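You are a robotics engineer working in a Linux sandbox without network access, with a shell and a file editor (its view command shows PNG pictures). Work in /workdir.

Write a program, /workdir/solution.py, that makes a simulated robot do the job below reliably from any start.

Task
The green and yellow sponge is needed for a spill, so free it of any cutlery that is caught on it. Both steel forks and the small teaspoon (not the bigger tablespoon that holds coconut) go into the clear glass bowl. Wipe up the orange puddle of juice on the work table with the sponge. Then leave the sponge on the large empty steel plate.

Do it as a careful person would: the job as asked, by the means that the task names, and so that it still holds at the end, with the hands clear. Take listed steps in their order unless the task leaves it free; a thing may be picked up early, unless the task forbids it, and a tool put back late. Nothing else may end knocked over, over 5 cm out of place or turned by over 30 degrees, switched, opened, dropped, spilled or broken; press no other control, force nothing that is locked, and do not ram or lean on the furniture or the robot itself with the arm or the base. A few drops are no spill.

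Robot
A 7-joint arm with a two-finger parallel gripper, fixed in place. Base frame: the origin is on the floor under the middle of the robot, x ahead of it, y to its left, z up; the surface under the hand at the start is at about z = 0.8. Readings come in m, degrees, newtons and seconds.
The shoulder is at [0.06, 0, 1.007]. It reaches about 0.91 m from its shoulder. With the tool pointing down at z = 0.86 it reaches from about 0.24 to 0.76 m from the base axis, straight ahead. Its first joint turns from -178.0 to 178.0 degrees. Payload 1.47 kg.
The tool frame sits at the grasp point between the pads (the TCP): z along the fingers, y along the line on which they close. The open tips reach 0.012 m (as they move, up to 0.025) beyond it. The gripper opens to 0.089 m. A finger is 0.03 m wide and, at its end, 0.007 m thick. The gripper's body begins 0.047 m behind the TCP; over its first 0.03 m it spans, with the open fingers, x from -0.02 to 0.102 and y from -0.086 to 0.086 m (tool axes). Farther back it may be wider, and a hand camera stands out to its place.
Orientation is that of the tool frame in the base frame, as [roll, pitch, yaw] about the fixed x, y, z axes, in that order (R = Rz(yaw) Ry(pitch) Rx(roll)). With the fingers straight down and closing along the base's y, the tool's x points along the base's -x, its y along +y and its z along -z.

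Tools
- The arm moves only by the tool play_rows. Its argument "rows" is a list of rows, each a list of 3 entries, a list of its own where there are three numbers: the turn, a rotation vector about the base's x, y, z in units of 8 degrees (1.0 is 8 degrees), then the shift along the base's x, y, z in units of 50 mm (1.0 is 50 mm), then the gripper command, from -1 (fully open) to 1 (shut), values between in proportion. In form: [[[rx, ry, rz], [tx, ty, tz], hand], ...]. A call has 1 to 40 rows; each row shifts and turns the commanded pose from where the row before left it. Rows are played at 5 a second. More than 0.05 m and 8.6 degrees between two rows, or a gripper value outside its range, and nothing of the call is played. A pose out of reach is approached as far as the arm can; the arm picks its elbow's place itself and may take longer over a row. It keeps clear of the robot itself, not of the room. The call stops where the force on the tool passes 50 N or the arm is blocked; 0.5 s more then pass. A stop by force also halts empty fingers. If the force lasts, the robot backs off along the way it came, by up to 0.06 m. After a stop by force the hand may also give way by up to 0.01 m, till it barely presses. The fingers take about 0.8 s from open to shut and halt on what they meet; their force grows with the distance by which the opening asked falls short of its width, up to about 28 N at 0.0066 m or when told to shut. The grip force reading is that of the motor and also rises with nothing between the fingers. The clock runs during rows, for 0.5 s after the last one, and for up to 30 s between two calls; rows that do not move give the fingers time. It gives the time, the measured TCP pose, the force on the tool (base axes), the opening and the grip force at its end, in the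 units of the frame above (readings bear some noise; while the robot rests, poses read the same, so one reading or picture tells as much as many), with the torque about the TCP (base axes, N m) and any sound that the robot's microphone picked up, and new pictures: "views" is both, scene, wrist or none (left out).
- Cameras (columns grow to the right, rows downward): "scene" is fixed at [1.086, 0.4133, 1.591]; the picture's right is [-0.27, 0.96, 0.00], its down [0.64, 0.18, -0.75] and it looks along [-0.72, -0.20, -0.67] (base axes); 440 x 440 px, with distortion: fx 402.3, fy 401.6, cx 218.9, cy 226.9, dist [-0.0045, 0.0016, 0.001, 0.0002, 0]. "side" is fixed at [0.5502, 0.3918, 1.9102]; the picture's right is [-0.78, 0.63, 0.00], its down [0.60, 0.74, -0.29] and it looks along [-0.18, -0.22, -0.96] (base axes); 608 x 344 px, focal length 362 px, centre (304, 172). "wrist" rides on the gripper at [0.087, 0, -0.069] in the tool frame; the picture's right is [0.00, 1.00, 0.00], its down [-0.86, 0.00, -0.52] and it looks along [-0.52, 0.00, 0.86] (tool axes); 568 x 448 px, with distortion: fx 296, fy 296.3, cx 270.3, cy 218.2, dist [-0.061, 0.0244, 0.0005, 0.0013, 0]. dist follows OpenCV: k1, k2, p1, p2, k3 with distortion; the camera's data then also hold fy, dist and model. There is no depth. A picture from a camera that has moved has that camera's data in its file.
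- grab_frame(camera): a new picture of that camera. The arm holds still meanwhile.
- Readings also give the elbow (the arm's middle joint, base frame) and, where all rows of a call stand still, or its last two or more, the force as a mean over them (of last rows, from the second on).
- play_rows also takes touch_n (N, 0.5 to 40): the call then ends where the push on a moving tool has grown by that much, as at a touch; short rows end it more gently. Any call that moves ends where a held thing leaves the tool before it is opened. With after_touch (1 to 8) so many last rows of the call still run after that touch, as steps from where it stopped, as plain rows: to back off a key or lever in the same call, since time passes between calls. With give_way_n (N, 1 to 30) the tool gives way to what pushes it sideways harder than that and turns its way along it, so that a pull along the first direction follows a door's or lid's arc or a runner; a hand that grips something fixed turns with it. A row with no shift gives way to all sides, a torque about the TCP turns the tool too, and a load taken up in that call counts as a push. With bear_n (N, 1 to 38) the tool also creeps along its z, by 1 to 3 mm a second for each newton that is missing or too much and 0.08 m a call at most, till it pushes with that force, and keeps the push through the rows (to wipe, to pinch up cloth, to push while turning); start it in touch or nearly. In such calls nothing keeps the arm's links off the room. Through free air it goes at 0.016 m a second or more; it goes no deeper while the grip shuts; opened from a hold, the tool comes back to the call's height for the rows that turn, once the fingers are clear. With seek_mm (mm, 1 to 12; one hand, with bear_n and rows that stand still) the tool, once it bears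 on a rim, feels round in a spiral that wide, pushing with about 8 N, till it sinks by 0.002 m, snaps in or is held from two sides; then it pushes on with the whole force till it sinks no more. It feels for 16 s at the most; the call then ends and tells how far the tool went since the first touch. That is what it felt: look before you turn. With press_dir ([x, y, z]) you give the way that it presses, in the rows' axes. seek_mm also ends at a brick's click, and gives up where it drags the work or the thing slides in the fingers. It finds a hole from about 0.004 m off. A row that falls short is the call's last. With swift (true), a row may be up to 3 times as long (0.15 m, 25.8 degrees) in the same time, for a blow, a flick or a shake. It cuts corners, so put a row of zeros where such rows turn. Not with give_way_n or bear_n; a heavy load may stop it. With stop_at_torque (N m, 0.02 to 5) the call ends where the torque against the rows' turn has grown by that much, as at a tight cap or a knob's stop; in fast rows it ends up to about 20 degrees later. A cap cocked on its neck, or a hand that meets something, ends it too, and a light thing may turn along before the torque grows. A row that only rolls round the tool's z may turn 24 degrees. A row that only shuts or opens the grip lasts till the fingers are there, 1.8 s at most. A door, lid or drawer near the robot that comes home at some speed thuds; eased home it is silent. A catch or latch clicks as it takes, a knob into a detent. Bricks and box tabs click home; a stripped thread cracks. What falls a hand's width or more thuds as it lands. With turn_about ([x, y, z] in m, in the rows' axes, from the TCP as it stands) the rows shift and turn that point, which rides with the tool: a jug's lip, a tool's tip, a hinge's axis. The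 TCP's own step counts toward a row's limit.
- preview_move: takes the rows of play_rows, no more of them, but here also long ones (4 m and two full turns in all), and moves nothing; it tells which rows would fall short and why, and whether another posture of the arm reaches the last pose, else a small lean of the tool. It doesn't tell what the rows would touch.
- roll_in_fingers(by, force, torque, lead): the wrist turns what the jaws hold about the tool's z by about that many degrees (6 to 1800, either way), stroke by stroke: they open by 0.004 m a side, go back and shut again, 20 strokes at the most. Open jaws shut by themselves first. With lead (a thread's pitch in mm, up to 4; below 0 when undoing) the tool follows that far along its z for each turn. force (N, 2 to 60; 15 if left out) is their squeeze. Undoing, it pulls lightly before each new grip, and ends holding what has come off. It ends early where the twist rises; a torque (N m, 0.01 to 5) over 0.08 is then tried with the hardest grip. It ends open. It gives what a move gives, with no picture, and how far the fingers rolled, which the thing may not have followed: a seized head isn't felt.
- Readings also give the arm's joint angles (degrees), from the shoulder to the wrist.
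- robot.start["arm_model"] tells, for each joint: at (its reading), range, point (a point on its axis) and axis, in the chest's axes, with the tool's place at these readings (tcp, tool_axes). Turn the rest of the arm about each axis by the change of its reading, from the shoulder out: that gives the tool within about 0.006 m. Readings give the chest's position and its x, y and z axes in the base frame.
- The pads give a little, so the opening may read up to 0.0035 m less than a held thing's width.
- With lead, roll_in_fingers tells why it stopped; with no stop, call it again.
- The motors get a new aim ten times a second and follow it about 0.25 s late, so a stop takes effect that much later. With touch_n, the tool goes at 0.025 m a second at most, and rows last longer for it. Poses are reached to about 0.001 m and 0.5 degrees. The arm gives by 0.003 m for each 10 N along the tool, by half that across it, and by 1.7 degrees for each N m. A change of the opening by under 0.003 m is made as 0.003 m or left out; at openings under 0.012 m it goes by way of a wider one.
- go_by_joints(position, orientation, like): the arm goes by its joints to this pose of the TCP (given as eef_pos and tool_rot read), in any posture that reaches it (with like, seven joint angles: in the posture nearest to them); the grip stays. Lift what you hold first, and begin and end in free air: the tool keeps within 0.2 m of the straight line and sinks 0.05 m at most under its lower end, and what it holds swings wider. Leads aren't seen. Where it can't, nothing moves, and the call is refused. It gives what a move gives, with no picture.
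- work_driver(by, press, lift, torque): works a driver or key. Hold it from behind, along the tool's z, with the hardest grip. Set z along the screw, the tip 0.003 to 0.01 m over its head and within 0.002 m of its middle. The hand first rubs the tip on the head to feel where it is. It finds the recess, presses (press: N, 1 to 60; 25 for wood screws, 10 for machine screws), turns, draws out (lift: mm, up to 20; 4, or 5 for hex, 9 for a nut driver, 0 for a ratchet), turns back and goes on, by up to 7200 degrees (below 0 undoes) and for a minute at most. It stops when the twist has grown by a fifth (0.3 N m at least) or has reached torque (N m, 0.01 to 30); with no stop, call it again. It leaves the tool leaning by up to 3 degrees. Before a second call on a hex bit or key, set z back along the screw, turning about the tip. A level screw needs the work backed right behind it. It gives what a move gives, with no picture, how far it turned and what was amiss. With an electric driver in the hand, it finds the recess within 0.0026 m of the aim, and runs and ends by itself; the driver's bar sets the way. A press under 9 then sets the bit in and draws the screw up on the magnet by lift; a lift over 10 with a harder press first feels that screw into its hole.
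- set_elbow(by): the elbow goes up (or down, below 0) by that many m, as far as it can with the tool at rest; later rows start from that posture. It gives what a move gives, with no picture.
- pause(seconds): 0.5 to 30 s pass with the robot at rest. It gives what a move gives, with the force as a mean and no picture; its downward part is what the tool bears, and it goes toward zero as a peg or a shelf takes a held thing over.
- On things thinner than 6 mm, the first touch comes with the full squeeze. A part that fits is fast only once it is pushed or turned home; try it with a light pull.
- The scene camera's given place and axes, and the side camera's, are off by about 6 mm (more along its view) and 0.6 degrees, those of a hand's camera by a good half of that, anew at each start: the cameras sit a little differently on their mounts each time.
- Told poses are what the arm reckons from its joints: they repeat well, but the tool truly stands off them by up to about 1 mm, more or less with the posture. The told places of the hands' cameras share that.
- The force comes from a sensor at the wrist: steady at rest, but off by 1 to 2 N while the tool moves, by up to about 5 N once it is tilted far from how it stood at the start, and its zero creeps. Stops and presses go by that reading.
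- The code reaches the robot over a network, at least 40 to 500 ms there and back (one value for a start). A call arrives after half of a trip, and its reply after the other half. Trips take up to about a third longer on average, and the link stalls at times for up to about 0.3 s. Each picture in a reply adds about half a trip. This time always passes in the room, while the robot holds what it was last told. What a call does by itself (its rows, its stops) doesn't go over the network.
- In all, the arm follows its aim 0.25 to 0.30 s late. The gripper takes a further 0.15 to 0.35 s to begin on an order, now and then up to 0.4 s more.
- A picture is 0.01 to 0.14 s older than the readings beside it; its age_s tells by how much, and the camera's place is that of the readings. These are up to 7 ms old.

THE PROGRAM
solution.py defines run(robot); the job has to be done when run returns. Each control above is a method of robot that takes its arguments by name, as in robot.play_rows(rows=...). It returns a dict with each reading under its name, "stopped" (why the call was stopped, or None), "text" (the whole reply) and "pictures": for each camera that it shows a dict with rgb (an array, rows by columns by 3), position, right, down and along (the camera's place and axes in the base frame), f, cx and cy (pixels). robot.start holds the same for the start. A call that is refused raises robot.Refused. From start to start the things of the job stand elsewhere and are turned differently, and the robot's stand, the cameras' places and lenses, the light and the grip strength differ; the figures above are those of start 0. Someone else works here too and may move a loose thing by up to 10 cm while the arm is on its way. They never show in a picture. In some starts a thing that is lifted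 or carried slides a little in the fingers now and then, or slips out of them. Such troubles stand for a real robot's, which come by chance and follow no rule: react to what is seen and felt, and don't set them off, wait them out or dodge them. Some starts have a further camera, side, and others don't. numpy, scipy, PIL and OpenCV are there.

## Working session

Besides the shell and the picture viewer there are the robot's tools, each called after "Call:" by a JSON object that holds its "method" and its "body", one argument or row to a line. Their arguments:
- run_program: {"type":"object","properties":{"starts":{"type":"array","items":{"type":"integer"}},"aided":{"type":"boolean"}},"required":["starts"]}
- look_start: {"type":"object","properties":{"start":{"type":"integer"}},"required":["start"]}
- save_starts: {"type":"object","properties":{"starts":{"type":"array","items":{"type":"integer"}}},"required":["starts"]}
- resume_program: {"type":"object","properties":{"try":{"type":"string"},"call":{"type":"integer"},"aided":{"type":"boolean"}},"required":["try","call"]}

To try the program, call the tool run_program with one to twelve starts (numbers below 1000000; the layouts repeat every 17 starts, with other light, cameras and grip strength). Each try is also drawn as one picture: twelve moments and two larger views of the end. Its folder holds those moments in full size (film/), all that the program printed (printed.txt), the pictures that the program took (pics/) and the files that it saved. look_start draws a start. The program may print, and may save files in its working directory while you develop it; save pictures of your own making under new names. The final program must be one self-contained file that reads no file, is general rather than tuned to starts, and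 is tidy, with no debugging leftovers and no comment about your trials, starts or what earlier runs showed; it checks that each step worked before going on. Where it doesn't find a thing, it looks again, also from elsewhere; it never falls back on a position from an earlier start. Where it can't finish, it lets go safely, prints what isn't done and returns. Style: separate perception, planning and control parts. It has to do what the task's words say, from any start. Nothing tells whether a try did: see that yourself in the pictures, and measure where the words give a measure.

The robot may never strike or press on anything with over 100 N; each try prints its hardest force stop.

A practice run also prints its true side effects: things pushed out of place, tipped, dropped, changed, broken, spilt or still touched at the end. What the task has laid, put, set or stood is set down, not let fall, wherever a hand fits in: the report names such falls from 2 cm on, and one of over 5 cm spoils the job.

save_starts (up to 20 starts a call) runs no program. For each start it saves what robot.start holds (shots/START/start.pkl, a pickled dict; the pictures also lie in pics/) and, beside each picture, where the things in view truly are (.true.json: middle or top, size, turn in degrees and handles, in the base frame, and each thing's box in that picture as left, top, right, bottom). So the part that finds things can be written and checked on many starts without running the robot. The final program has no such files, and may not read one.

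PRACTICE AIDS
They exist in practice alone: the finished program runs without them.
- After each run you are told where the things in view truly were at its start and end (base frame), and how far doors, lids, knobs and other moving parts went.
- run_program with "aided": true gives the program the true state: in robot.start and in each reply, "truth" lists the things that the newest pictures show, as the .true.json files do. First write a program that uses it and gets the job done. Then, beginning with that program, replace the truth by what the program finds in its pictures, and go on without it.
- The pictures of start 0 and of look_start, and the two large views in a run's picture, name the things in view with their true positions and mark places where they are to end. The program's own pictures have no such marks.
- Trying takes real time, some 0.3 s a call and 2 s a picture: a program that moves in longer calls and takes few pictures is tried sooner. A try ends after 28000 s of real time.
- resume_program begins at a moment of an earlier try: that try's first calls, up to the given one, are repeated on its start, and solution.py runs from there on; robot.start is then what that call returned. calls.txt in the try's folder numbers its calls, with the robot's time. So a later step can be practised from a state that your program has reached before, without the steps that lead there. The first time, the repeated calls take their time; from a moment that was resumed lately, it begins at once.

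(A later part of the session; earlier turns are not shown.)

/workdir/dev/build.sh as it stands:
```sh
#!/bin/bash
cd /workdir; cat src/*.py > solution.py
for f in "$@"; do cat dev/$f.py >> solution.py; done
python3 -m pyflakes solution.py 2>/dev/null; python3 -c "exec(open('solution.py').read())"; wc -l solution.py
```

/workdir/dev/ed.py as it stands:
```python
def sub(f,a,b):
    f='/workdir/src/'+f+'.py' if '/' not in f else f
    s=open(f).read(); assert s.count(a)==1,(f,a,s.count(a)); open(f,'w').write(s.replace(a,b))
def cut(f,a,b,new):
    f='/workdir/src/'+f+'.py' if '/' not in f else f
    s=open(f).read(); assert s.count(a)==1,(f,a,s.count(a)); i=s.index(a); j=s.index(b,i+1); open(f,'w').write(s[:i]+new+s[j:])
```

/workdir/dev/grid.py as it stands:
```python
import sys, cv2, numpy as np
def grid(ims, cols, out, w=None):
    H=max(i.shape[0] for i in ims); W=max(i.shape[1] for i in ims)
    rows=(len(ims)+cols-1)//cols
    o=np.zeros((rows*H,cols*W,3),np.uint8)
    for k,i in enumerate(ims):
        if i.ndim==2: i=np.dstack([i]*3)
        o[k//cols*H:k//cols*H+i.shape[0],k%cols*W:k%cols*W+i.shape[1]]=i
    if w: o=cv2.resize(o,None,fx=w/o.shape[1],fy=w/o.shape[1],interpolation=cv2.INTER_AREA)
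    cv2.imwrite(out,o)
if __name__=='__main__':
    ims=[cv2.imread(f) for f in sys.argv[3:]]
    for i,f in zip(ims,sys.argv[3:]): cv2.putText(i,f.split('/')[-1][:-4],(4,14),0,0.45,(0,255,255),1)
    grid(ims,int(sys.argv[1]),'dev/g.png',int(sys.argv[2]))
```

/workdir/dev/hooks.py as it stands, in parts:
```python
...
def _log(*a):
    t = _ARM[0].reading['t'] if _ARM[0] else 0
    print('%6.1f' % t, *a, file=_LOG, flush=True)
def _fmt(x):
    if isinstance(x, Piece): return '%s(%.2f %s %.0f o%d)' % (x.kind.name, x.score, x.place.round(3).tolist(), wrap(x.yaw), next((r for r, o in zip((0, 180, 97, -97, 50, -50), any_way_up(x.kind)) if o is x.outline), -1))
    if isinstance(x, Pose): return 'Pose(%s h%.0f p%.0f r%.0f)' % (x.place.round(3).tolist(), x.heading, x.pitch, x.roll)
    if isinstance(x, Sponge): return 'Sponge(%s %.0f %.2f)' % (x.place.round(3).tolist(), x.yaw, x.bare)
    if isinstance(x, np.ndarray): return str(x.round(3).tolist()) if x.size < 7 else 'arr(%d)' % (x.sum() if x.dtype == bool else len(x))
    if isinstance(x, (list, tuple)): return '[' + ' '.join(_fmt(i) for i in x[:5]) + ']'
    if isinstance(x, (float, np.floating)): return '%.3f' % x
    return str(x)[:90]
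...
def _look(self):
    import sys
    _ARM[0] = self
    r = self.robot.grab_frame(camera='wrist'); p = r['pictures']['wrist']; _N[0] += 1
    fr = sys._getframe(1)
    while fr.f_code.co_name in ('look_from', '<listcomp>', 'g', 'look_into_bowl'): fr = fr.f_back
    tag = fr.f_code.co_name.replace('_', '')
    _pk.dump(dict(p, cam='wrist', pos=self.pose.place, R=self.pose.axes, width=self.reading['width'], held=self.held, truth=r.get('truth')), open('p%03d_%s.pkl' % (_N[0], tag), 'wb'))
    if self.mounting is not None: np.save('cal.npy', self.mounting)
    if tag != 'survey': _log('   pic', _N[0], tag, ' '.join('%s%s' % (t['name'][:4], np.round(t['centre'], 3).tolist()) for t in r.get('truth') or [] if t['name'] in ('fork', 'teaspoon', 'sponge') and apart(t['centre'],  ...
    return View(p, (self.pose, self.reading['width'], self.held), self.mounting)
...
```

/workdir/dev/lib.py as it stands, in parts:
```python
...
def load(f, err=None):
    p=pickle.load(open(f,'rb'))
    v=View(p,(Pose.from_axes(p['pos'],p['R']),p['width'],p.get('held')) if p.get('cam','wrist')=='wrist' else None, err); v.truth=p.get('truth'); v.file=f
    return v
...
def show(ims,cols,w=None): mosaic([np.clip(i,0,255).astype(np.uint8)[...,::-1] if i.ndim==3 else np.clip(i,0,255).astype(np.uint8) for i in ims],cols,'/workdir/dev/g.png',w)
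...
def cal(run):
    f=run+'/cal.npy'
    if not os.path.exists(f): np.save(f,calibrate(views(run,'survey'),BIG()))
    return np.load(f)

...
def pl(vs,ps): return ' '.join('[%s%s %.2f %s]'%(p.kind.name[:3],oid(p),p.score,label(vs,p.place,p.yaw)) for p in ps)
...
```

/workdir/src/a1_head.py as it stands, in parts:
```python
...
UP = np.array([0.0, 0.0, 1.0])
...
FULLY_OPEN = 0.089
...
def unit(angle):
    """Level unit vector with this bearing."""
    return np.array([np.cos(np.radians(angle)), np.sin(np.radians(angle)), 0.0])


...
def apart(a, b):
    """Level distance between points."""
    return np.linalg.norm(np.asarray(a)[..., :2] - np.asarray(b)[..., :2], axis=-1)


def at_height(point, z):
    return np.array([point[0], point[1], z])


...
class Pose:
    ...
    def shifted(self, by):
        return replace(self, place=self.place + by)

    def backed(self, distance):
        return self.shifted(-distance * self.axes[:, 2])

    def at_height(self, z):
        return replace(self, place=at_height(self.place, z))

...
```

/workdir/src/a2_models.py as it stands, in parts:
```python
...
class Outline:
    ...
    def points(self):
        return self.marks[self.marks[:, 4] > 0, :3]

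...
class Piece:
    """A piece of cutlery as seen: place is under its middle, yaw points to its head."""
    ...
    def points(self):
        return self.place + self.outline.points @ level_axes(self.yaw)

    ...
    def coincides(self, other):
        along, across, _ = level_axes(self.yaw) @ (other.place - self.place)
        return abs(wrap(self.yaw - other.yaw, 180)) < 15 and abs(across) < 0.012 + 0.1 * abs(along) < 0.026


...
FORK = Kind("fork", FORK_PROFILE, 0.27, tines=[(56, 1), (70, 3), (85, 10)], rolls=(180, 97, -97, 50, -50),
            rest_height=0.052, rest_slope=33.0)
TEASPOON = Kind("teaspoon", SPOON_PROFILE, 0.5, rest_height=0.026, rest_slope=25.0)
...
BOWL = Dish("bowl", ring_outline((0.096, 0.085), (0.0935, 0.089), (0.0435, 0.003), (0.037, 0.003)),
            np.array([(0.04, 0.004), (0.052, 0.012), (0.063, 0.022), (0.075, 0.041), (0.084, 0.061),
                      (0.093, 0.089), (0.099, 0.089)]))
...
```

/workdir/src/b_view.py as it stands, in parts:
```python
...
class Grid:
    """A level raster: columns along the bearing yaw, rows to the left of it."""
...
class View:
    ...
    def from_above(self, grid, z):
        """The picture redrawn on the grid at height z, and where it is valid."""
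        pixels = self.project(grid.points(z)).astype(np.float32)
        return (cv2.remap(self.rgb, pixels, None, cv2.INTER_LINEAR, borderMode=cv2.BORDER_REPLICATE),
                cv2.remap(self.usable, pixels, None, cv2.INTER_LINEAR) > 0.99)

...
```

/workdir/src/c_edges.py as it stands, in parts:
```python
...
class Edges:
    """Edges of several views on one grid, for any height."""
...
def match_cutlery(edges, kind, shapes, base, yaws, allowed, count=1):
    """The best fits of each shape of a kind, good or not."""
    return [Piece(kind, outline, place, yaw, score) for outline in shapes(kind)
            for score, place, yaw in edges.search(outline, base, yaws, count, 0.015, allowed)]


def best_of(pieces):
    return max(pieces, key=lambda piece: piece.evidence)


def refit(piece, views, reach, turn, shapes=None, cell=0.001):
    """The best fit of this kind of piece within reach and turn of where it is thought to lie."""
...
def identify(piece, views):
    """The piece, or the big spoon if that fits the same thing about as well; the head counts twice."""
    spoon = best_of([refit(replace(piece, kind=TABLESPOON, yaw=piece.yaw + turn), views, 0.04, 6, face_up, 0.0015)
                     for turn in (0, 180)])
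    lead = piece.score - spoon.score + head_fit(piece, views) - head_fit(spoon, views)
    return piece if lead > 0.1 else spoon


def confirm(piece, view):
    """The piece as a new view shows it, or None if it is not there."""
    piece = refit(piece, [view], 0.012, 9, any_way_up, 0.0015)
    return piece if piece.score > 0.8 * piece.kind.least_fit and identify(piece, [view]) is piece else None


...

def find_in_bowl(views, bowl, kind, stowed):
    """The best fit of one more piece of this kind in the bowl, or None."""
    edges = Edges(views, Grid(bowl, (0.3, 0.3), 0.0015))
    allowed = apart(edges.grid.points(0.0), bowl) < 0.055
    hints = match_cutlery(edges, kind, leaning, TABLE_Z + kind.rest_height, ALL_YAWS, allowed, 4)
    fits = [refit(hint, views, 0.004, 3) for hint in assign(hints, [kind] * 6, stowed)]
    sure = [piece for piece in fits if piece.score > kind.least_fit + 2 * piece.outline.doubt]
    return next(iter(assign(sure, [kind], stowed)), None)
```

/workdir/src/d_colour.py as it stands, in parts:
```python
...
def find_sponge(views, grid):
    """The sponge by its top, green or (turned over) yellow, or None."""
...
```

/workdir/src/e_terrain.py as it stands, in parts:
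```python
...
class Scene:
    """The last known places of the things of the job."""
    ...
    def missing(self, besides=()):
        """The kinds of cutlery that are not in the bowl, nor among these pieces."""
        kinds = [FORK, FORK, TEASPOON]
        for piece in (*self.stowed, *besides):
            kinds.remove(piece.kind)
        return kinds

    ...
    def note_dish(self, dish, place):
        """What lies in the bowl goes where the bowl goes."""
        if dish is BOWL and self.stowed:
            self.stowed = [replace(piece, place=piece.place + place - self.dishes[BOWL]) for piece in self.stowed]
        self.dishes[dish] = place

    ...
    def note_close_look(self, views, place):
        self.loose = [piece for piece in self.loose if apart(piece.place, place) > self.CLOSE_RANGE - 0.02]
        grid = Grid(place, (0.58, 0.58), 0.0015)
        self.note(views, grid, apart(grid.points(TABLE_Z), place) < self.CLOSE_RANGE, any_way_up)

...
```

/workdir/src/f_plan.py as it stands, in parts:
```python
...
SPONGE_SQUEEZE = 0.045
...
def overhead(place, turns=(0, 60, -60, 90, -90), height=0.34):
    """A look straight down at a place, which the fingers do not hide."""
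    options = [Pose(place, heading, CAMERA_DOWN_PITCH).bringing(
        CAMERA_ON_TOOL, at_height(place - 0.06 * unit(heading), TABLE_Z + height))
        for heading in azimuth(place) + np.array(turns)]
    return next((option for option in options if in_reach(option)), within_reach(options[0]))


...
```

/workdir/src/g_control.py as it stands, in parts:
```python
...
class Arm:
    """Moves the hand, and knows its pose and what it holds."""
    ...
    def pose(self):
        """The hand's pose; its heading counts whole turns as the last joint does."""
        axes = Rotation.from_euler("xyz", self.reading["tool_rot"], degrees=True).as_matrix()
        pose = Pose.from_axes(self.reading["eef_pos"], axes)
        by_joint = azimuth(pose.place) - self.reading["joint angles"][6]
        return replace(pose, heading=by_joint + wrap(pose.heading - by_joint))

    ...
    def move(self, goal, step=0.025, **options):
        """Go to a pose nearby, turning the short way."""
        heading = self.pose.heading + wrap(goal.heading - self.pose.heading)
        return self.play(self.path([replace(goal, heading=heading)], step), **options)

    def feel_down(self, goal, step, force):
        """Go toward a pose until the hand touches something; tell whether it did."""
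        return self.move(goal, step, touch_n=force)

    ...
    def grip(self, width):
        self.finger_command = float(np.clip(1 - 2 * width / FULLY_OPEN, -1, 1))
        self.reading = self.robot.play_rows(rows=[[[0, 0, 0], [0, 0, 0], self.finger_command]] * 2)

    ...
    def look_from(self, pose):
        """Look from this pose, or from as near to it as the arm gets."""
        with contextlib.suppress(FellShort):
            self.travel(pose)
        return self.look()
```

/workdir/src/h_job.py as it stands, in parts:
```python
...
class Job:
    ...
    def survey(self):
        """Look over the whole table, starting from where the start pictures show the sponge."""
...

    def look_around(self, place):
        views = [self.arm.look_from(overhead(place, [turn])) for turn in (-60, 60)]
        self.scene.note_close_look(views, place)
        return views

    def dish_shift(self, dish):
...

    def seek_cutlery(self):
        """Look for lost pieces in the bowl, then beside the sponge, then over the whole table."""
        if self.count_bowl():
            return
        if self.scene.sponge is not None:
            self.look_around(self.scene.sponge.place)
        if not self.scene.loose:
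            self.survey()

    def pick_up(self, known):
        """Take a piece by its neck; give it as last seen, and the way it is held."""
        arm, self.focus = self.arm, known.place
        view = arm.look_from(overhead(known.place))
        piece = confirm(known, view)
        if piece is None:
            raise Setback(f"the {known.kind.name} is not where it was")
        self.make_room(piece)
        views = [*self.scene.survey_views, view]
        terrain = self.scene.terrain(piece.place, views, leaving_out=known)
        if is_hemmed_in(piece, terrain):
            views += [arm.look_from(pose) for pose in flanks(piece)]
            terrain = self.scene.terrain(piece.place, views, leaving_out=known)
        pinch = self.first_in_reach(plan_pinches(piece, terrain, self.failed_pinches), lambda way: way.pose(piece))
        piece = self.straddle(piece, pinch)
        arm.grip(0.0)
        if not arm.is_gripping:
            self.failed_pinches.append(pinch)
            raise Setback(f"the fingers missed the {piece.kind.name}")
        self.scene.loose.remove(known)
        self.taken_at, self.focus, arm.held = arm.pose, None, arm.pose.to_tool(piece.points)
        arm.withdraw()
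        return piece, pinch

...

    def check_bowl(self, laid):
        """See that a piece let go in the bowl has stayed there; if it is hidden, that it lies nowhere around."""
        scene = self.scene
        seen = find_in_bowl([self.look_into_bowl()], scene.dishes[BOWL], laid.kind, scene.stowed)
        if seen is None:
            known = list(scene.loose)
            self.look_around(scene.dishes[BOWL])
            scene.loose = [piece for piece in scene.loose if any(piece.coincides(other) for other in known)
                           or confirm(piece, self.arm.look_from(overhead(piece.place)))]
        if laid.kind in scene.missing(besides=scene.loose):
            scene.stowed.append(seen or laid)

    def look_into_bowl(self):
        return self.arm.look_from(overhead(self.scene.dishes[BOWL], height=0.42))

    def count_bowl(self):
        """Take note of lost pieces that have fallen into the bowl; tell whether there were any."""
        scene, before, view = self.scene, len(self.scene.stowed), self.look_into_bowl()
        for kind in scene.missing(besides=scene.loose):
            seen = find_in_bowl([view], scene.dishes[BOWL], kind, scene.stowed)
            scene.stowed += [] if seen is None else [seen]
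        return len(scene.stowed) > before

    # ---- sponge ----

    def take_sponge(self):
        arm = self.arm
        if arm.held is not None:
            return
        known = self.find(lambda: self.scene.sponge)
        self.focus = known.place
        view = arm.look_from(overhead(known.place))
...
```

```bash
cd /workdir; cat > /tmp/e1.py <<'E'
exec(open('/workdir/dev/ed.py').read())
sub('c_edges','''    return piece if piece.score > 0.8 * piece.kind.least_fit and identify(piece, [view]) is piece else None
''','''    fits = piece.score > 0.8 * piece.kind.least_fit + piece.outline.doubt
    return piece if fits and identify(piece, [view]) is piece else None
''')
cut('c_edges','def find_in_bowl(','    hints = match_cutlery(edges, kind, leaning','''def find_in_bowl(view, bowl, kind, stowed):
    """The best fit of one more piece of this kind in the bowl, or None."""
    edges = Edges([view], Grid(bowl, (0.3, 0.3), 0.0015))
    allowed = apart(edges.grid.points(0.0), bowl) < 0.055
''')
sub('c_edges','fits = [refit(hint, views, 0.004, 3) for hint','fits = [refit(hint, [view], 0.004, 3) for hint')
sub('h_job','''    def look_around(self, place):
        views = [self.arm.look_from(overhead(place, [turn])) for turn in (-60, 60)]
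        self.scene.note_close_look(views, place)
        return views
''','''    def look_from_both_sides(self, place):
        return [self.arm.look_from(overhead(place, [turn])) for turn in (-60, 60)]

    def look_around(self, place):
        self.scene.note_close_look(self.look_from_both_sides(place), place)
''')
cut('h_job','    def seek_cutlery(self):','    def pick_up(','''    def seek_cutlery(self):
        """Look for lost pieces beside the sponge, then over the whole table, then in the bowl."""
        if self.scene.sponge is not None:
            self.look_around(self.scene.sponge.place)
        if not self.scene.loose:
            self.survey()
        if not self.scene.loose:
            self.count_bowl()

''')
cut('h_job','    def check_bowl(self, laid):','    # ---- sponge ----','''    def check_bowl(self, laid):
        """See that a piece let go in the bowl has stayed there; if it is hidden, that it lies nowhere around."""
        scene, bowl = self.scene, self.scene.dishes[BOWL]
        seen = find_in_bowl(self.look_into_bowl(), bowl, laid.kind, scene.stowed)
        if seen is None:
            views = self.look_from_both_sides(bowl)
            seen = next(filter(None, (find_in_bowl(view, bowl, laid.kind, scene.stowed) for view in views)), None)
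            if seen is None:
                self.note_strays(views, bowl)
        if laid.kind in scene.missing(besides=scene.loose):
            scene.stowed.append(seen or laid)

    def note_strays(self, views, place):
        """Take note of pieces that have newly turned up around a place, if a look from above bears them out."""
        scene, known = self.scene, list(self.scene.loose)
        scene.note_close_look(views, place)
        scene.loose = [piece for piece in scene.loose if any(piece.coincides(other) for other in known)
                       or confirm(piece, self.arm.look_from(overhead(piece.place)))]

    def look_into_bowl(self):
        return self.arm.look_from(overhead(self.scene.dishes[BOWL], height=0.42))

    def count_bowl(self):
        """Take note of lost pieces that have fallen into the bowl."""
        scene, view = self.scene, self.look_into_bowl()
        for kind in scene.missing(besides=scene.loose):
            seen = find_in_bowl(view, scene.dishes[BOWL], kind, scene.stowed)
            scene.stowed += [] if seen is None else [seen]

''')
E
python3 /tmp/e1.py; sed -i "s/'look_into_bowl')/'look_into_bowl', 'look_from_both_sides')/" dev/hooks.py; cat dev/wipes.py dev/slip.py
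cat > dev/t34.py <<'E'
exec(open('/workdir/dev/lib.py').read())
# confirm() scores of true pieces that lay tumbled
for run in sorted(glob.glob('runs/01[57]_*')):
    err=cal(run)
    for f in sorted(glob.glob(run+'/p*_pickup.pkl')):
        v=load(f,err)
        for t in v.truth or []:
            if t['name'] in('fork','teaspoon') and t['centre'][2]<0.82 and abs(t['tilt'])>20 and apart(t['centre'],v.place)<0.12:
                k=FORK if t['name']=='fork' else TEASPOON
                p=best_of([refit(Piece(k,k.face_up,at_height(t['centre'],0.8),t['yaw']+d,0),[v],0.012,9,any_way_up,0.0015) for d in (0,180)])
                print(f[5:],t['tilt'],pl([v],[p]),'need %.2f'%(0.8*k.least_fit+p.outline.doubt))
E
time python3 dev/t34.py
```

```text
exec(open('dev/lib.py').read())
top,bot=[],[]
for run in sys.argv[1:]:
    vs=views(run,'wipejuice',cal(run)); p=vs[0].tool[0]; g=Grid(p.place+0.045*unit(p.heading),(0.15,0.15),0.0007)
    top.append(vs[0].from_above(g,0.8)[0]); bot.append(vs[-1].from_above(g,0.8)[0])
show(top+bot,len(top))

import os as _os, random as _rnd
_rnd.seed(_os.urandom(8))
_SL = dict(n=0, last=None, todo={})
def _plan():
    which = _rnd.sample([1, 2, 3], 1) + ['sponge'] * (_rnd.random() < 0.7)
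    for w in which: _SL['todo'][w] = (_rnd.choice([0, 1, 2, 2, 2]), _rnd.uniform(0.15, 0.85))
    print('slips', _SL['todo'])
_play2 = Arm.play
def _p2(self, path, **o):
    if _SL['last'] is None and not _SL['n']: _plan(); _SL['last'] = 0
    if self.held is not None:
        if self.held is not _SL['last']: _SL['last'] = self.held; _SL['n'] += 1; _SL['k'] = -1
        _SL['k'] += 1
        key = 'sponge' if self.reading['width'] > 0.03 else _SL['n']
        if key in _SL['todo'] and _SL['todo'][key][0] == _SL['k']:
            frac = _SL['todo'].pop(key)[1]; cut = max(2, int(len(path) * frac))
            _play2(self, path[:cut], **o)
            w = 1 - 2 * min(self.reading['width'] + 0.02, FULLY_OPEN) / FULLY_OPEN
            self.robot.play_rows(rows=[[[0, 0, 0], [0, 0, 0], w]] * 5)
            self.reading = self.robot.play_rows(rows=[[[0, 0, 0], [0, 0, 0], self.finger_command]] * 5)
            _log('DEV SLIP', key, _fmt(self.pose))
            return _play2(self, path[cut - 1:] if cut < len(path) and self.is_gripping else [self.pose, self.pose], **o)
    return _play2(self, path, **o)
Arm.play = _p2
017_start7/p014_pickup.pkl 99 [for r97 0.91 fork:-1,5/-2] need 0.35
017_start7/p020_pickup.pkl 99 [for r97 0.86 fork:-0,5/0] need 0.35
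017_start7/p023_pickup.pkl 99 [for r97 0.89 fork:3,5/0] need 0.35
real	0m4.054s
user	0m3.330s
sys	0m0.121s
```

```bash
cd /workdir; cat > dev/moved.py <<'E'

# dev only: make the program's belief wrong, as if the thing had been moved
import os as _os, random as _rnd
_rnd.seed(_os.urandom(8))
_MV = dict(n=0, todo={_rnd.choice([0, 0, 1, 3]): 'sponge', _rnd.choice([0.5, 1.5, 2.5]): 'bowl'})
def _off(): return _rnd.uniform(0.05, 0.1) * unit(_rnd.uniform(0, 360))
def _maybe(job, key):
    s = job.scene; what = _MV['todo'].pop(key, None); d = _off()
    if what == 'sponge' and s.sponge is not None:
        s.sponge = replace(s.sponge, place=s.sponge.place + d)
        s.loose = [replace(p, place=p.place + d) if p.is_on_sponge else p for p in s.loose]
    if what == 'bowl': s.note_dish(BOWL, s.dishes[BOWL] + d)
    if what: print('belief moved', key, what, d.round(2)[:2]); _log('DEV MOVED', what, _fmt(d))
_np = Scene.next_piece
_JOB = [None]
_ji = Job.__init__
def _ji2(self, robot): _ji(self, robot); _JOB[0] = self
Job.__init__ = _ji2
def _np2(self): _maybe(_JOB[0], len(self.stowed)); return _np(self)
Scene.next_piece = _np2
_pb = Job.put_in_bowl
def _pb2(self, *a): _maybe(self, len(self.scene.stowed) + 0.5); return _pb(self, *a)
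Job.put_in_bowl = _pb2
_ts = Job.take_sponge
def _ts2(self): _maybe(self, 3); return _ts(self)
Job.take_sponge = _ts2
E
cat > dev/wipes.py <<'E'
exec(open('/workdir/dev/lib.py').read())
top,bot=[],[]
for run in sys.argv[1:]:
    a=views(run,'studyspill',cal(run)); vs=views(run,'wipejuice',cal(run)); p=a[0].tool[0]; g=Grid(p.place+0.045*unit(p.heading),(0.15,0.15),0.0007)
    top.append(a[0].from_above(g,0.8)[0]); bot.append(vs[-1].from_above(g,0.8)[0])
show(top+bot,len(top))
E
python3 dev/wipes.py runs/018_*; dev/build.sh hooks moved
```

```text
1754 solution.py
```

View /workdir/dev/g.png

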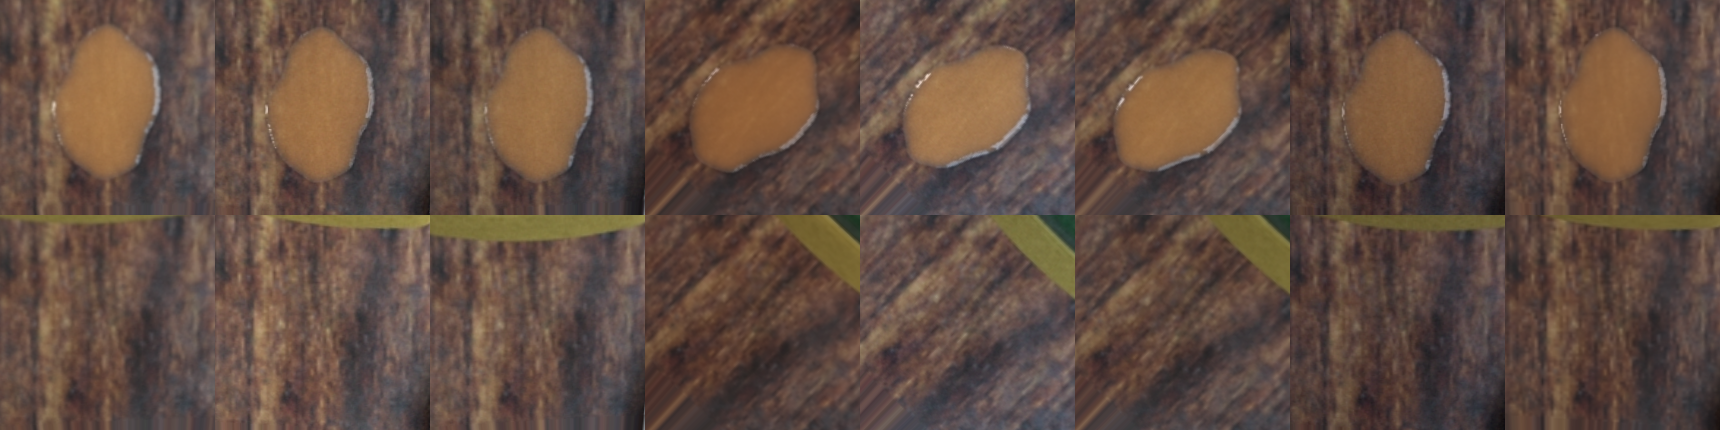

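Call:
{"method": "run_program", "body": {
  "starts": [31,32,33,34,35,36],
  "aided": true
}}

```text
start 31: the program ran to its end; ended at 412 s after 174 calls; force stops 0; side effects: none; picture: runs/019_start31/film.png
truly, at the start (base frame, m): fork middle [0.393, -0.022, 0.838], turned -90.0 degrees; glass mixing bowl middle [0.309, -0.444, 0.844], turned -128.0 degrees; teaspoon middle [0.355, -0.026, 0.838], turned -90.0 degrees; fork middle [0.502, 0.027, 0.811], turned 83.0 degrees; sponge middle [0.37, -0.02, 0.816]; draining plate middle [0.57, 0.25, 0.809], turned -90.0 degrees; lid latch middle [0.653, -0.115, 0.904], slid to 0.0 (shut 0.0, open 0.009); coconut slice middle [0.624, -0.328, 0.806], turned -101.0 degrees; grinder jar middle [0.652, -0.188, 0.856], turned -90.0 degrees; coconut slice middle [0.629, -0.339, 0.811], turned -102.0 degrees; jar spindle middle [0.652, -0.211, 0.831], turned to -0.0 degrees (shut 0.0, open 360.0); tablespoon middle [0.621, -0.395, 0.809], turned -101.0 degrees; coconut slice middle [0.64, -0.339, 0.808], turned -101.0 degrees
truly, at the end (base frame, m): fork middle [0.326, -0.479, 0.858], turned 120.0 degrees; glass mixing bowl middle [0.309, -0.444, 0.844], turned -128.0 degrees; teaspoon middle [0.292, -0.453, 0.834], turned 41.0 degrees; fork middle [0.336, -0.417, 0.863], turned -161.0 degrees; sponge middle [0.569, 0.249, 0.82]; draining plate middle [0.57, 0.25, 0.809], turned -90.0 degrees; pulse button middle [0.74, 0.231, 0.874], slid to -0.0 (shut 0.0, open 0.004); speed dial middle [0.735, 0.285, 0.868], turned to 0.0 degrees (shut 0.0, open 135.0); kitchen scale tare button middle [0.517, 0.456, 0.819], slid to -0.0 (shut 0.0, open 0.002); grinder jar lid middle [0.75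, 0.1, 0.823], turned -90.0 degrees; drive coupler middle [0.84, 0.27, 0.954], turned to -0.0 degrees (shut 0.0, open 360.0); lid latch middle [0.653, -0.115, 0.904], slid to 0.0 (shut 0.0, open 0.009); mixer grinder middle [0.838, 0.27, 0.876], turned -90.0 degrees; kitchen scale middle [0.6, 0.515, 0.809], turned -87.0 degrees
truly, parts that move: lid latch slides from 0 (shut) to 9 (open) mm: 0 at the start, 0 to 0 on the way, 0 at the end; jar spindle turns from 0 (shut) to 360 (open) degrees: -0 at the start, -0 to -0 on the way, -0 at the end; pulse button slides from 0 (shut) to 4 (open) mm: -0 at the start, -0 to -0 on the way, -0 at the end; drive coupler turns from 0 (shut) to 360 (open) degrees: -0 at the start, -0 to -0 on the way, -0 at the end; speed dial turns from 0 (shut) to 135 (open) degrees: 0 at the start, 0 to 0 on the way, 0 at the end; kitchen scale tare button slides from 0 (shut) to 2 (open) mm: -0 at the start, -0 to -0 on the way, -0 at the end
belief moved 1 sponge [ 0.06 -0.05]
setback t=130 pic15: the teaspoon is not where it was
belief moved 1.5 bowl [-0.07 -0.04]

start 32: the program ran to its end; ended at 403 s after 167 calls; force stops 0; side effects: none; picture: runs/019_start32/film.png
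truly, at the start (base frame, m): fork middle [0.329, 0.297, 0.838], turned -45.0 degrees; glass mixing bowl middle [0.509, 0.013, 0.844], turned 40.0 degrees; teaspoon middle [0.304, 0.268, 0.838], turned -45.0 degrees; fork middle [0.429, 0.33, 0.811], turned 111.0 degrees; sponge middle [0.311, 0.283, 0.816]; draining plate middle [0.246, 0.59, 0.809], turned -150.0 degrees
truly, at the end (base frame, m): fork middle [0.548, 0.016, 0.859], turned -177.0 degrees; glass mixing bowl middle [0.509, 0.013, 0.844], turned 40.0 degrees; teaspoon middle [0.489, 0.026, 0.836], turned -66.0 degrees; fork middle [0.516, 0.045, 0.867], turned -135.0 degrees; sponge middle [0.246, 0.59, 0.82]; draining plate middle [0.246, 0.59, 0.809], turned -150.0 degrees; pulse button middle [0.395, 0.722, 0.874], slid to -0.0 (shut 0.0, open 0.004); speed dial middle [0.353, 0.757, 0.868], turned to 0.0 degrees (shut 0.0, open 135.0); kitchen scale tare button middle [0.078, 0.723, 0.819], slid to -0.0 (shut 0.0, open 0.002); grinder jar lid middle [0.495, 0.637, 0.823], turned -45.0 degrees; lid latch middle [0.578, 0.416, 0.904], slid to 0.0 (shut 0.0, open 0.009); drive coupler middle [0.438, 0.82, 0.954], turned to -0.0 degrees (shut 0.0, open 360.0); kitchen scale middle [0.095, 0.824, 0.809], turned -42.0 degrees; mixer grinder middle [0.437, 0.819, 0.876], turned -45.0 degrees
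truly, parts that move: lid latch slides from 0 (shut) to 9 (open) mm: 0 at the start, 0 to 0 on the way, 0 at the end; jar spindle turns from 0 (shut) to 360 (open) degrees: -0 at the start, -0 to -0 on the way, -0 at the end; pulse button slides from 0 (shut) to 4 (open) mm: -0 at the start, -0 to -0 on the way, -0 at the end; speed dial turns from 0 (shut) to 135 (open) degrees: 0 at the start, 0 to 0 on the way, 0 at the end; drive coupler turns from 0 (shut) to 360 (open) degrees: -0 at the start, -0 to -0 on the way, -0 at the end; kitchen scale tare button slides from 0 (shut) to 2 (open) mm: -0 at the start, -0 to -0 on the way, -0 at the end
belief moved 1 sponge [-0.03 -0.04]
setback t=162 pic17: the teaspoon is not where it was
belief moved 1.5 bowl [-0.09 -0.03]

start 33: the program ran to its end; ended at 390 s after 166 calls; force stops 0; side effects: none; picture: runs/019_start33/film.png
truly, at the start (base frame, m): fork middle [0.293, 0.333, 0.838], turned -45.0 degrees; glass mixing bowl middle [0.617, 0.024, 0.844], turned 74.0 degrees; teaspoon middle [0.269, 0.303, 0.838], turned -45.0 degrees; fork middle [0.364, 0.47, 0.811], turned 62.0 degrees; sponge middle [0.276, 0.318, 0.816]; draining plate middle [0.184, 0.667, 0.809], turned 141.0 degrees; lid latch middle [0.543, 0.451, 0.904], slid to 0.0 (shut 0.0, open 0.009)
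truly, at the end (base frame, m): fork middle [0.655, 0.028, 0.858], turned -177.0 degrees; glass mixing bowl middle [0.617, 0.024, 0.844], turned 74.0 degrees; teaspoon middle [0.589, 0.02, 0.837], turned -31.0 degrees; fork middle [0.6, 0.052, 0.868], turned -97.0 degrees; sponge middle [0.185, 0.665, 0.82]; draining plate middle [0.184, 0.667, 0.809], turned 141.0 degrees; kitchen scale tare button middle [0.043, 0.758, 0.819], slid to -0.0 (shut 0.0, open 0.002); pulse button middle [0.36, 0.758, 0.874], slid to -0.0 (shut 0.0, open 0.004); speed dial middle [0.318, 0.792, 0.868], turned to 0.0 degrees (shut 0.0, open 135.0); drive coupler middle [0.403, 0.856, 0.954], turned to -0.0 degrees (shut 0.0, open 360.0); kitchen scale middle [0.06, 0.859, 0.809], turned -42.0 degrees; grinder jar lid middle [0.459, 0.672, 0.823], turned -45.0 degrees; mixer grinder middle [0.401, 0.855, 0.876], turned -45.0 degrees; lid latch middle [0.543, 0.451, 0.904], slid to 0.0 (shut 0.0, open 0.009)
truly, parts that move: lid latch slides from 0 (shut) to 9 (open) mm: 0 at the start, 0 to 0 on the way, 0 at the end; kitchen scale tare button slides from 0 (shut) to 2 (open) mm: -0 at the start, -0 to -0 on the way, -0 at the end; pulse button slides from 0 (shut) to 4 (open) mm: -0 at the start, -0 to -0 on the way, -0 at the end; speed dial turns from 0 (shut) to 135 (open) degrees: 0 at the start, 0 to 0 on the way, 0 at the end; drive coupler turns from 0 (shut) to 360 (open) degrees: -0 at the start, -0 to -0 on the way, -0 at the end; jar spindle turns from 0 (shut) to 360 (open) degrees: -0 at the start, -0 to -0 on the way, -0 at the end
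belief moved 0 sponge [-0.   -0.09]
setback t=61 pic9: the fork is not where it was
belief moved 1.5 bowl [0.05 0.08]

start 34: the program ran to its end; ended at 364 s after 161 calls; force stops 0; side effects: none; picture: runs/019_start34/film.png
truly, at the start (base frame, m): fork middle [0.364, 0.262, 0.838], turned -45.0 degrees; glass mixing bowl middle [0.563, -0.045, 0.844], turned -107.0 degrees; teaspoon middle [0.34, 0.232, 0.838], turned -45.0 degrees; fork middle [0.403, 0.431, 0.811], turned -119.0 degrees; sponge middle [0.347, 0.247, 0.816]; draining plate middle [0.297, 0.58, 0.809], turned -45.0 degrees; lid latch middle [0.614, 0.38, 0.904], slid to 0.0 (shut 0.0, open 0.009); grinder jar middle [0.665, 0.328, 0.856], turned -45.0 degrees; pulse button middle [0.431, 0.687, 0.874], slid to -0.0 (shut 0.0, open 0.004); grinder jar lid middle [0.53, 0.601, 0.823], turned -45.0 degrees; jar spindle middle [0.681, 0.312, 0.831], turned to -0.0 degrees (shut 0.0, open 360.0); speed dial middle [0.389, 0.721, 0.868], turned to 0.0 degrees (shut 0.0, open 135.0)
truly, at the end (base frame, m): fork middle [0.602, -0.053, 0.859], turned 173.0 degrees; glass mixing bowl middle [0.563, -0.045, 0.844], turned -107.0 degrees; teaspoon middle [0.544, -0.056, 0.834], turned 58.0 degrees; fork middle [0.565, -0.077, 0.866], turned 116.0 degrees; sponge middle [0.295, 0.575, 0.82]; draining plate middle [0.297, 0.58, 0.809], turned -45.0 degrees; pulse button middle [0.431, 0.687, 0.874], slid to -0.0 (shut 0.0, open 0.004); speed dial middle [0.389, 0.721, 0.868], turned to 0.0 degrees (shut 0.0, open 135.0); kitchen scale tare button middle [0.114, 0.688, 0.819], slid to -0.0 (shut 0.0, open 0.002); grinder jar lid middle [0.53, 0.601, 0.823], turned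 -45.0 degrees; drive coupler middle [0.474, 0.785, 0.954], turned to -0.0 degrees (shut 0.0, open 360.0); lid latch middle [0.614, 0.38, 0.904], slid to 0.0 (shut 0.0, open 0.009); mixer grinder middle [0.473, 0.784, 0.876], turned -45.0 degrees; kitchen scale middle [0.131, 0.788, 0.809], turned -42.0 degrees
truly, parts that move: lid latch slides from 0 (shut) to 9 (open) mm: 0 at the start, 0 to 0 on the way, 0 at the end; pulse button slides from 0 (shut) to 4 (open) mm: -0 at the start, -0 to -0 on the way, -0 at the end; jar spindle turns from 0 (shut) to 360 (open) degrees: -0 at the start, -0 to -0 on the way, -0 at the end; speed dial turns from 0 (shut) to 135 (open) degrees: 0 at the start, 0 to 0 on the way, 0 at the end; kitchen scale tare button slides from 0 (shut) to 2 (open) mm: -0 at the start, -0 to -0 on the way, -0 at the end; drive coupler turns from 0 (shut) to 360 (open) degrees: -0 at the start, -0 to -0 on the way, -0 at the end
belief moved 1 sponge [ 0.03 -0.06]
setback t=130 pic15: the teaspoon is not where it was
belief moved 1.5 bowl [-0.01 -0.07]

start 35: the program ran to its end; ended at 376 s after 160 calls; force stops 0; side effects: none; picture: runs/019_start35/film.png
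truly, at the start (base frame, m): fork middle [0.364, 0.333, 0.838], turned -45.0 degrees; glass mixing bowl middle [0.663, 0.007, 0.844], turned 34.0 degrees; teaspoon middle [0.34, 0.303, 0.838], turned -45.0 degrees; fork middle [0.592, 0.535, 0.811], turned -119.0 degrees; sponge middle [0.347, 0.318, 0.816]; draining plate middle [0.338, 0.564, 0.809], turned -126.0 degrees; kitchen scale tare button middle [0.114, 0.758, 0.819], slid to -0.0 (shut 0.0, open 0.002)
truly, at the end (base frame, m): fork middle [0.702, 0.007, 0.859], turned -179.0 degrees; glass mixing bowl middle [0.663, 0.007, 0.844], turned 34.0 degrees; teaspoon middle [0.644, -0.006, 0.835], turned 65.0 degrees; fork middle [0.67, -0.027, 0.868], turned 139.0 degrees; sponge middle [0.339, 0.564, 0.82]; draining plate middle [0.338, 0.564, 0.809], turned -126.0 degrees; lid latch middle [0.614, 0.451, 0.904], slid to 0.0 (shut 0.0, open 0.009); speed dial middle [0.389, 0.792, 0.868], turned to 0.0 degrees (shut 0.0, open 135.0); grinder jar lid middle [0.53, 0.672, 0.823], turned -45.0 degrees; kitchen scale tare button middle [0.114, 0.758, 0.819], slid to -0.0 (shut 0.0, open 0.002); drive coupler middle [0.473, 0.856, 0.954], turned to -0.0 degrees (shut 0.0, open 360.0); grinder jar middle [0.665, 0.399, 0.856], turned -45.0 degrees; mixer grinder middle [0.472, 0.855, 0.876], turned -45.0 degrees; jar spindle middle [0.681, 0.383, 0.831], turned to -0.0 degrees (shut 0.0, open 360.0)
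truly, parts that move: kitchen scale tare button slides from 0 (shut) to 2 (open) mm: -0 at the start, -0 to -0 on the way, -0 at the end; speed dial turns from 0 (shut) to 135 (open) degrees: 0 at the start, 0 to 0 on the way, 0 at the end; lid latch slides from 0 (shut) to 9 (open) mm: 0 at the start, 0 to 0 on the way, 0 at the end; pulse button slides from 0 (shut) to 4 (open) mm: -0 at the start, -0 to -0 on the way, -0 at the end; jar spindle turns from 0 (shut) to 360 (open) degrees: -0 at the start, -0 to -0 on the way, -0 at the end; drive coupler turns from 0 (shut) to 360 (open) degrees: -0 at the start, -0 to -0 on the way, -0 at the end
belief moved 2.5 bowl [-0.03 -0.08]
belief moved 3 sponge [ 0.09 -0.04]
setback t=287 pic31: the sponge has been moved

start 36: the program ran to its end; ended at 375 s after 163 calls; force stops 0; side effects: none; picture: runs/019_start36/film.png
truly, at the start (base frame, m): fork middle [0.329, 0.297, 0.838], turned -45.0 degrees; glass mixing bowl middle [0.565, -0.033, 0.844], turned -179.0 degrees; teaspoon middle [0.304, 0.268, 0.838], turned -45.0 degrees; fork middle [0.245, 0.345, 0.811], turned 47.0 degrees; sponge middle [0.311, 0.283, 0.816]; draining plate middle [0.288, 0.583, 0.809], turned -46.0 degrees; lid latch middle [0.578, 0.416, 0.904], slid to 0.0 (shut 0.0, open 0.009); grinder jar middle [0.629, 0.364, 0.856], turned -45.0 degrees; jar spindle middle [0.646, 0.348, 0.831], turned to -0.0 degrees (shut 0.0, open 360.0); coconut slice middle [0.709, 0.245, 0.806], turned -56.0 degrees; coconut slice middle [0.72, 0.241, 0.811], turned -57.0 degrees; coconut slice middle [0.728, 0.248, 0.808], turned -55.0 degrees; tablespoon middle [0.753, 0.195, 0.809], turned -56.0 degrees
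truly, at the end (base frame, m): fork middle [0.604, -0.037, 0.859], turned 176.0 degrees; glass mixing bowl middle [0.565, -0.033, 0.844], turned -179.0 degrees; teaspoon middle [0.539, -0.024, 0.837], turned -56.0 degrees; fork middle [0.546, -0.061, 0.863], turned 74.0 degrees; sponge middle [0.288, 0.579, 0.82]; draining plate middle [0.288, 0.583, 0.809], turned -46.0 degrees; pulse button middle [0.395, 0.722, 0.874], slid to -0.0 (shut 0.0, open 0.004); speed dial middle [0.353, 0.757, 0.868], turned to 0.0 degrees (shut 0.0, open 135.0); grinder jar lid middle [0.495, 0.637, 0.823], turned -45.0 degrees; lid latch middle [0.578, 0.416, 0.904], slid to 0.0 (shut 0.0, open 0.009); kitchen scale tare button middle [0.078, 0.723, 0.819], slid to -0.0 (shut 0.0, open 0.002); mixer grinder middle [0.437, 0.819, 0.876], turned -45.0 degrees; kitchen scale middle [0.095, 0.824, 0.809], turned -42.0 degrees; grinder jar middle [0.629, 0.364, 0.856], turned -45.0 degrees
truly, parts that move: lid latch slides from 0 (shut) to 9 (open) mm: 0 at the start, 0 to 0 on the way, 0 at the end; jar spindle turns from 0 (shut) to 360 (open) degrees: -0 at the start, -0 to -0 on the way, -0 at the end; pulse button slides from 0 (shut) to 4 (open) mm: -0 at the start, -0 to -0 on the way, -0 at the end; speed dial turns from 0 (shut) to 135 (open) degrees: 0 at the start, 0 to 0 on the way, 0 at the end; kitchen scale tare button slides from 0 (shut) to 2 (open) mm: -0 at the start, -0 to -0 on the way, -0 at the end
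belief moved 2.5 bowl [-0.02 -0.08]
belief moved 3 sponge [-0.03  0.06]
setback t=298 pic31: the sponge has been moved
```

```bash
cd /workdir; cat > dev/t35.py <<'E'
import glob,pickle,re
for run in sorted(glob.glob('runs/01[5789]_*')):
    L=open(run+'/log.txt').read()
    b=re.findall(r'takesponge.*\n.*find_sponge Sponge\(.* ([\d.]+)\)',L)
    t=[]
    for f in sorted(glob.glob(run+'/p*_takesponge.pkl')):
        s=[x for x in pickle.load(open(f,'rb')).get('truth') or [] if x['name']=='sponge']
        if s: t.append((s[0].get('tilt'),s[0]['centre'][2]))
    print(run[5:],'SLIP' if 'DEV SLIP sponge' in L else '',b[::3],t[::3])
E
python3 dev/t35.py; cat runs/019_start36/calls.txt | cut -c1-110 | sed -n 118,163p
```

```text
015_start0  ['1.00'] [(None, 0.816)]
015_start1 SLIP ['1.00', '1.00'] [(None, 0.816), (None, 0.816)]
015_start2  ['1.00'] [(None, 0.816)]
015_start3 SLIP ['1.00', '1.00'] [(None, 0.816), (None, 0.816)]
015_start4 SLIP ['1.00', '1.00'] [(None, 0.816), (None, 0.816)]
015_start5  ['1.00'] [(None, 0.816)]
017_start10 SLIP ['1.00', '1.00'] [(None, 0.816), (None, 0.996), (None, 0.816)]
017_start11 SLIP ['1.00', '1.00'] [(None, 0.816), (None, 0.996), (None, 0.816)]
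017_start6 SLIP ['1.00', '1.00'] [(None, 0.816), (None, 0.996), (None, 0.816)]
017_start7 SLIP ['1.00', '1.00'] [(None, 0.816), (None, 0.995), (None, 0.816)]
017_start8  ['1.00'] [(None, 0.816), (None, 0.997)]
017_start9 SLIP ['1.00', '1.00'] [(None, 0.816), (None, 0.997), (None, 0.821)]
018_start24  ['1.00'] [(None, 0.816), (None, 0.995)]
018_start26  ['1.00'] [(None, 0.816), (None, 0.996)]
018_start27  ['1.00'] [(None, 0.816), (None, 0.996)]
018_start28  ['1.00'] [(None, 0.816), (None, 0.996)]
018_start29  ['1.00'] [(None, 0.816), (None, 0.996)]
018_start30  ['1.00'] [(None, 0.816), (None, 0.995)]
018_start43  ['1.00'] [(None, 0.816), (None, 0.996)]
018_start60  ['1.00'] [(None, 0.816), (None, 0.995)]
019_start31  ['1.00'] [(None, 0.816), (None, 0.996)]
019_start32  ['1.00'] [(None, 0.816), (None, 0.996)]
019_start33  ['1.00'] [(None, 0.816), (None, 0.997)]
019_start34  ['1.00'] [(None, 0.816), (None, 0.995)]
019_start35  ['1.00', '1.00'] [(None, 0.816), (None, 0.816)]
019_start36  ['1.00', '0.99'] [(None, 0.816), (None, 0.816)]
118 294.5 s grab_frame
119 298.2 s play_rows
120 298.3 s grab_frame
121 302.1 s play_rows
122 303.6 s go_by_joints
123 303.6 s grab_frame
124 308.3 s play_rows
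125 310.2 s go_by_joints
126 310.2 s grab_frame
127 313.8 s play_rows
128 313.9 s grab_frame
129 314.8 s preview_move
130 316.8 s play_rows
131 318.6 s play_rows
132 320.4 s play_rows
133 320.5 s grab_frame
134 321.9 s play_rows
135 324.0 s play_rows
136 324.0 s grab_frame
137 326.3 s play_rows
138 328.3 s play_rows
139 330.1 s play_rows
140 330.2 s grab_frame
141 331.9 s play_rows
142 333.7 s play_rows
143 338.1 s play_rows
144 341.8 s play_rows
145 343.0 s play_rows
146 346.8 s play_rows
147 348.0 s play_rows
148 351.9 s play_rows
149 353.3 s play_rows
150 355.1 s play_rows
151 356.7 s play_rows
152 356.8 s grab_frame
153 357.6 s preview_move
154 362.4 s play_rows
155 362.5 s grab_frame
156 364.6 s play_rows
157 368.7 s play_rows
158 368.8 s grab_frame
159 370.5 s play_rows
160 371.9 s play_rows
161 373.7 s play_rows
162 375.4 s play_rows
163 375.4 s grab_frame
```

```bash
cd /workdir; cat > dev/onside.py <<'E'

_run2 = run
def run(robot):
    arm = Arm(robot); _ARM[0] = arm; arm.finger_command = 1 - 2 * SPONGE_SQUEEZE / FULLY_OPEN
    p = arm.pose; print(_fmt(p))
    arm.move(replace(p, roll=-62.0))
    arm.feel_down(arm.pose.at_height(0.84), 0.005, 3.0); print(_fmt(arm.pose))
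    arm.move(arm.pose.shifted(0.004 * UP))
    arm.grip(FULLY_OPEN); arm.move(arm.pose.backed(0.06), 0.01); arm.move(arm.pose.at_height(1.02)); arm.move(p)
    v = arm.look_from(overhead(p.place)); print(_fmt(find_sponge([v], Grid(p.place, (0.3, 0.3), 0.002))))
E
dev/build.sh hooks onside
```

```text
1738 solution.py
```

Call:
{"method": "resume_program", "body": {
  "try": "019_start36",
  "call": 139,
  "aided": true
}}

```text
start 36: the program ran to its end; ended at 350 s after 10 calls; force stops 0; side effects: sponge was dropped, not set down; sponge was laid on the spill, not wiped over it; picture: runs/020_start36/film.png
truly, at the start (base frame, m): fork middle [0.329, 0.297, 0.838], turned -45.0 degrees; glass mixing bowl middle [0.565, -0.033, 0.844], turned -179.0 degrees; teaspoon middle [0.304, 0.268, 0.838], turned -45.0 degrees; fork middle [0.245, 0.345, 0.811], turned 47.0 degrees; sponge middle [0.311, 0.283, 0.816]; draining plate middle [0.288, 0.583, 0.809], turned -46.0 degrees; lid latch middle [0.578, 0.416, 0.904], slid to 0.0 (shut 0.0, open 0.009); grinder jar middle [0.629, 0.364, 0.856], turned -45.0 degrees; jar spindle middle [0.646, 0.348, 0.831], turned to -0.0 degrees (shut 0.0, open 360.0); coconut slice middle [0.709, 0.245, 0.806], turned -56.0 degrees; coconut slice middle [0.72, 0.241, 0.811], turned -57.0 degrees; coconut slice middle [0.728, 0.248, 0.808], turned -55.0 degrees; tablespoon middle [0.753, 0.195, 0.809], turned -56.0 degrees
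truly, at the end (base frame, m): fork middle [0.604, -0.037, 0.859], turned 176.0 degrees; glass mixing bowl middle [0.565, -0.033, 0.844], turned -179.0 degrees; teaspoon middle [0.539, -0.024, 0.837], turned -56.0 degrees; fork middle [0.546, -0.061, 0.863], turned 74.0 degrees; sponge middle [0.32, 0.299, 0.816]; draining plate middle [0.288, 0.583, 0.809], turned -46.0 degrees; lid latch middle [0.578, 0.416, 0.904], slid to 0.0 (shut 0.0, open 0.009); grinder jar middle [0.629, 0.364, 0.856], turned -45.0 degrees
truly, parts that move: lid latch slides from 0 (shut) to 9 (open) mm: 0 at the start, 0 to 0 on the way, 0 at the end; jar spindle turns from 0 (shut) to 360 (open) degrees: -0 at the start, -0 to -0 on the way, -0 at the end; pulse button slides from 0 (shut) to 4 (open) mm: -0 at the start, -0 to -0 on the way, -0 at the end; speed dial turns from 0 (shut) to 135 (open) degrees: 0 at the start, 0 to 0 on the way, 0 at the end
Pose([0.31, 0.284, 1.02] h134 p1 r0)
Pose([0.311, 0.284, 0.977] h134 p1 r-62)
Sponge([0.321, 0.296, 0.832] 134 1.00)
```

```bash
cd /workdir; cat > dev/onside.py <<'E'

_run2 = run
def run(robot):
    arm = Arm(robot); _ARM[0] = arm; arm.finger_command = 1 - 2 * SPONGE_SQUEEZE / FULLY_OPEN
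    p = arm.pose; print(_fmt(p))
    arm.move(replace(p, roll=-70.0))
    arm.move(arm.pose.at_height(0.868), 0.01); print(_fmt(arm.pose), arm.reading['wrist_force'])
    arm.grip(0.07); arm.move(arm.pose.backed(0.06), 0.01); arm.move(arm.pose.at_height(1.02)); arm.move(p)
    v = arm.look_from(overhead(p.place)); print(_fmt(find_sponge([v], Grid(p.place, (0.3, 0.3), 0.002))))
E
dev/build.sh hooks onside
```

```text
1737 solution.py
```

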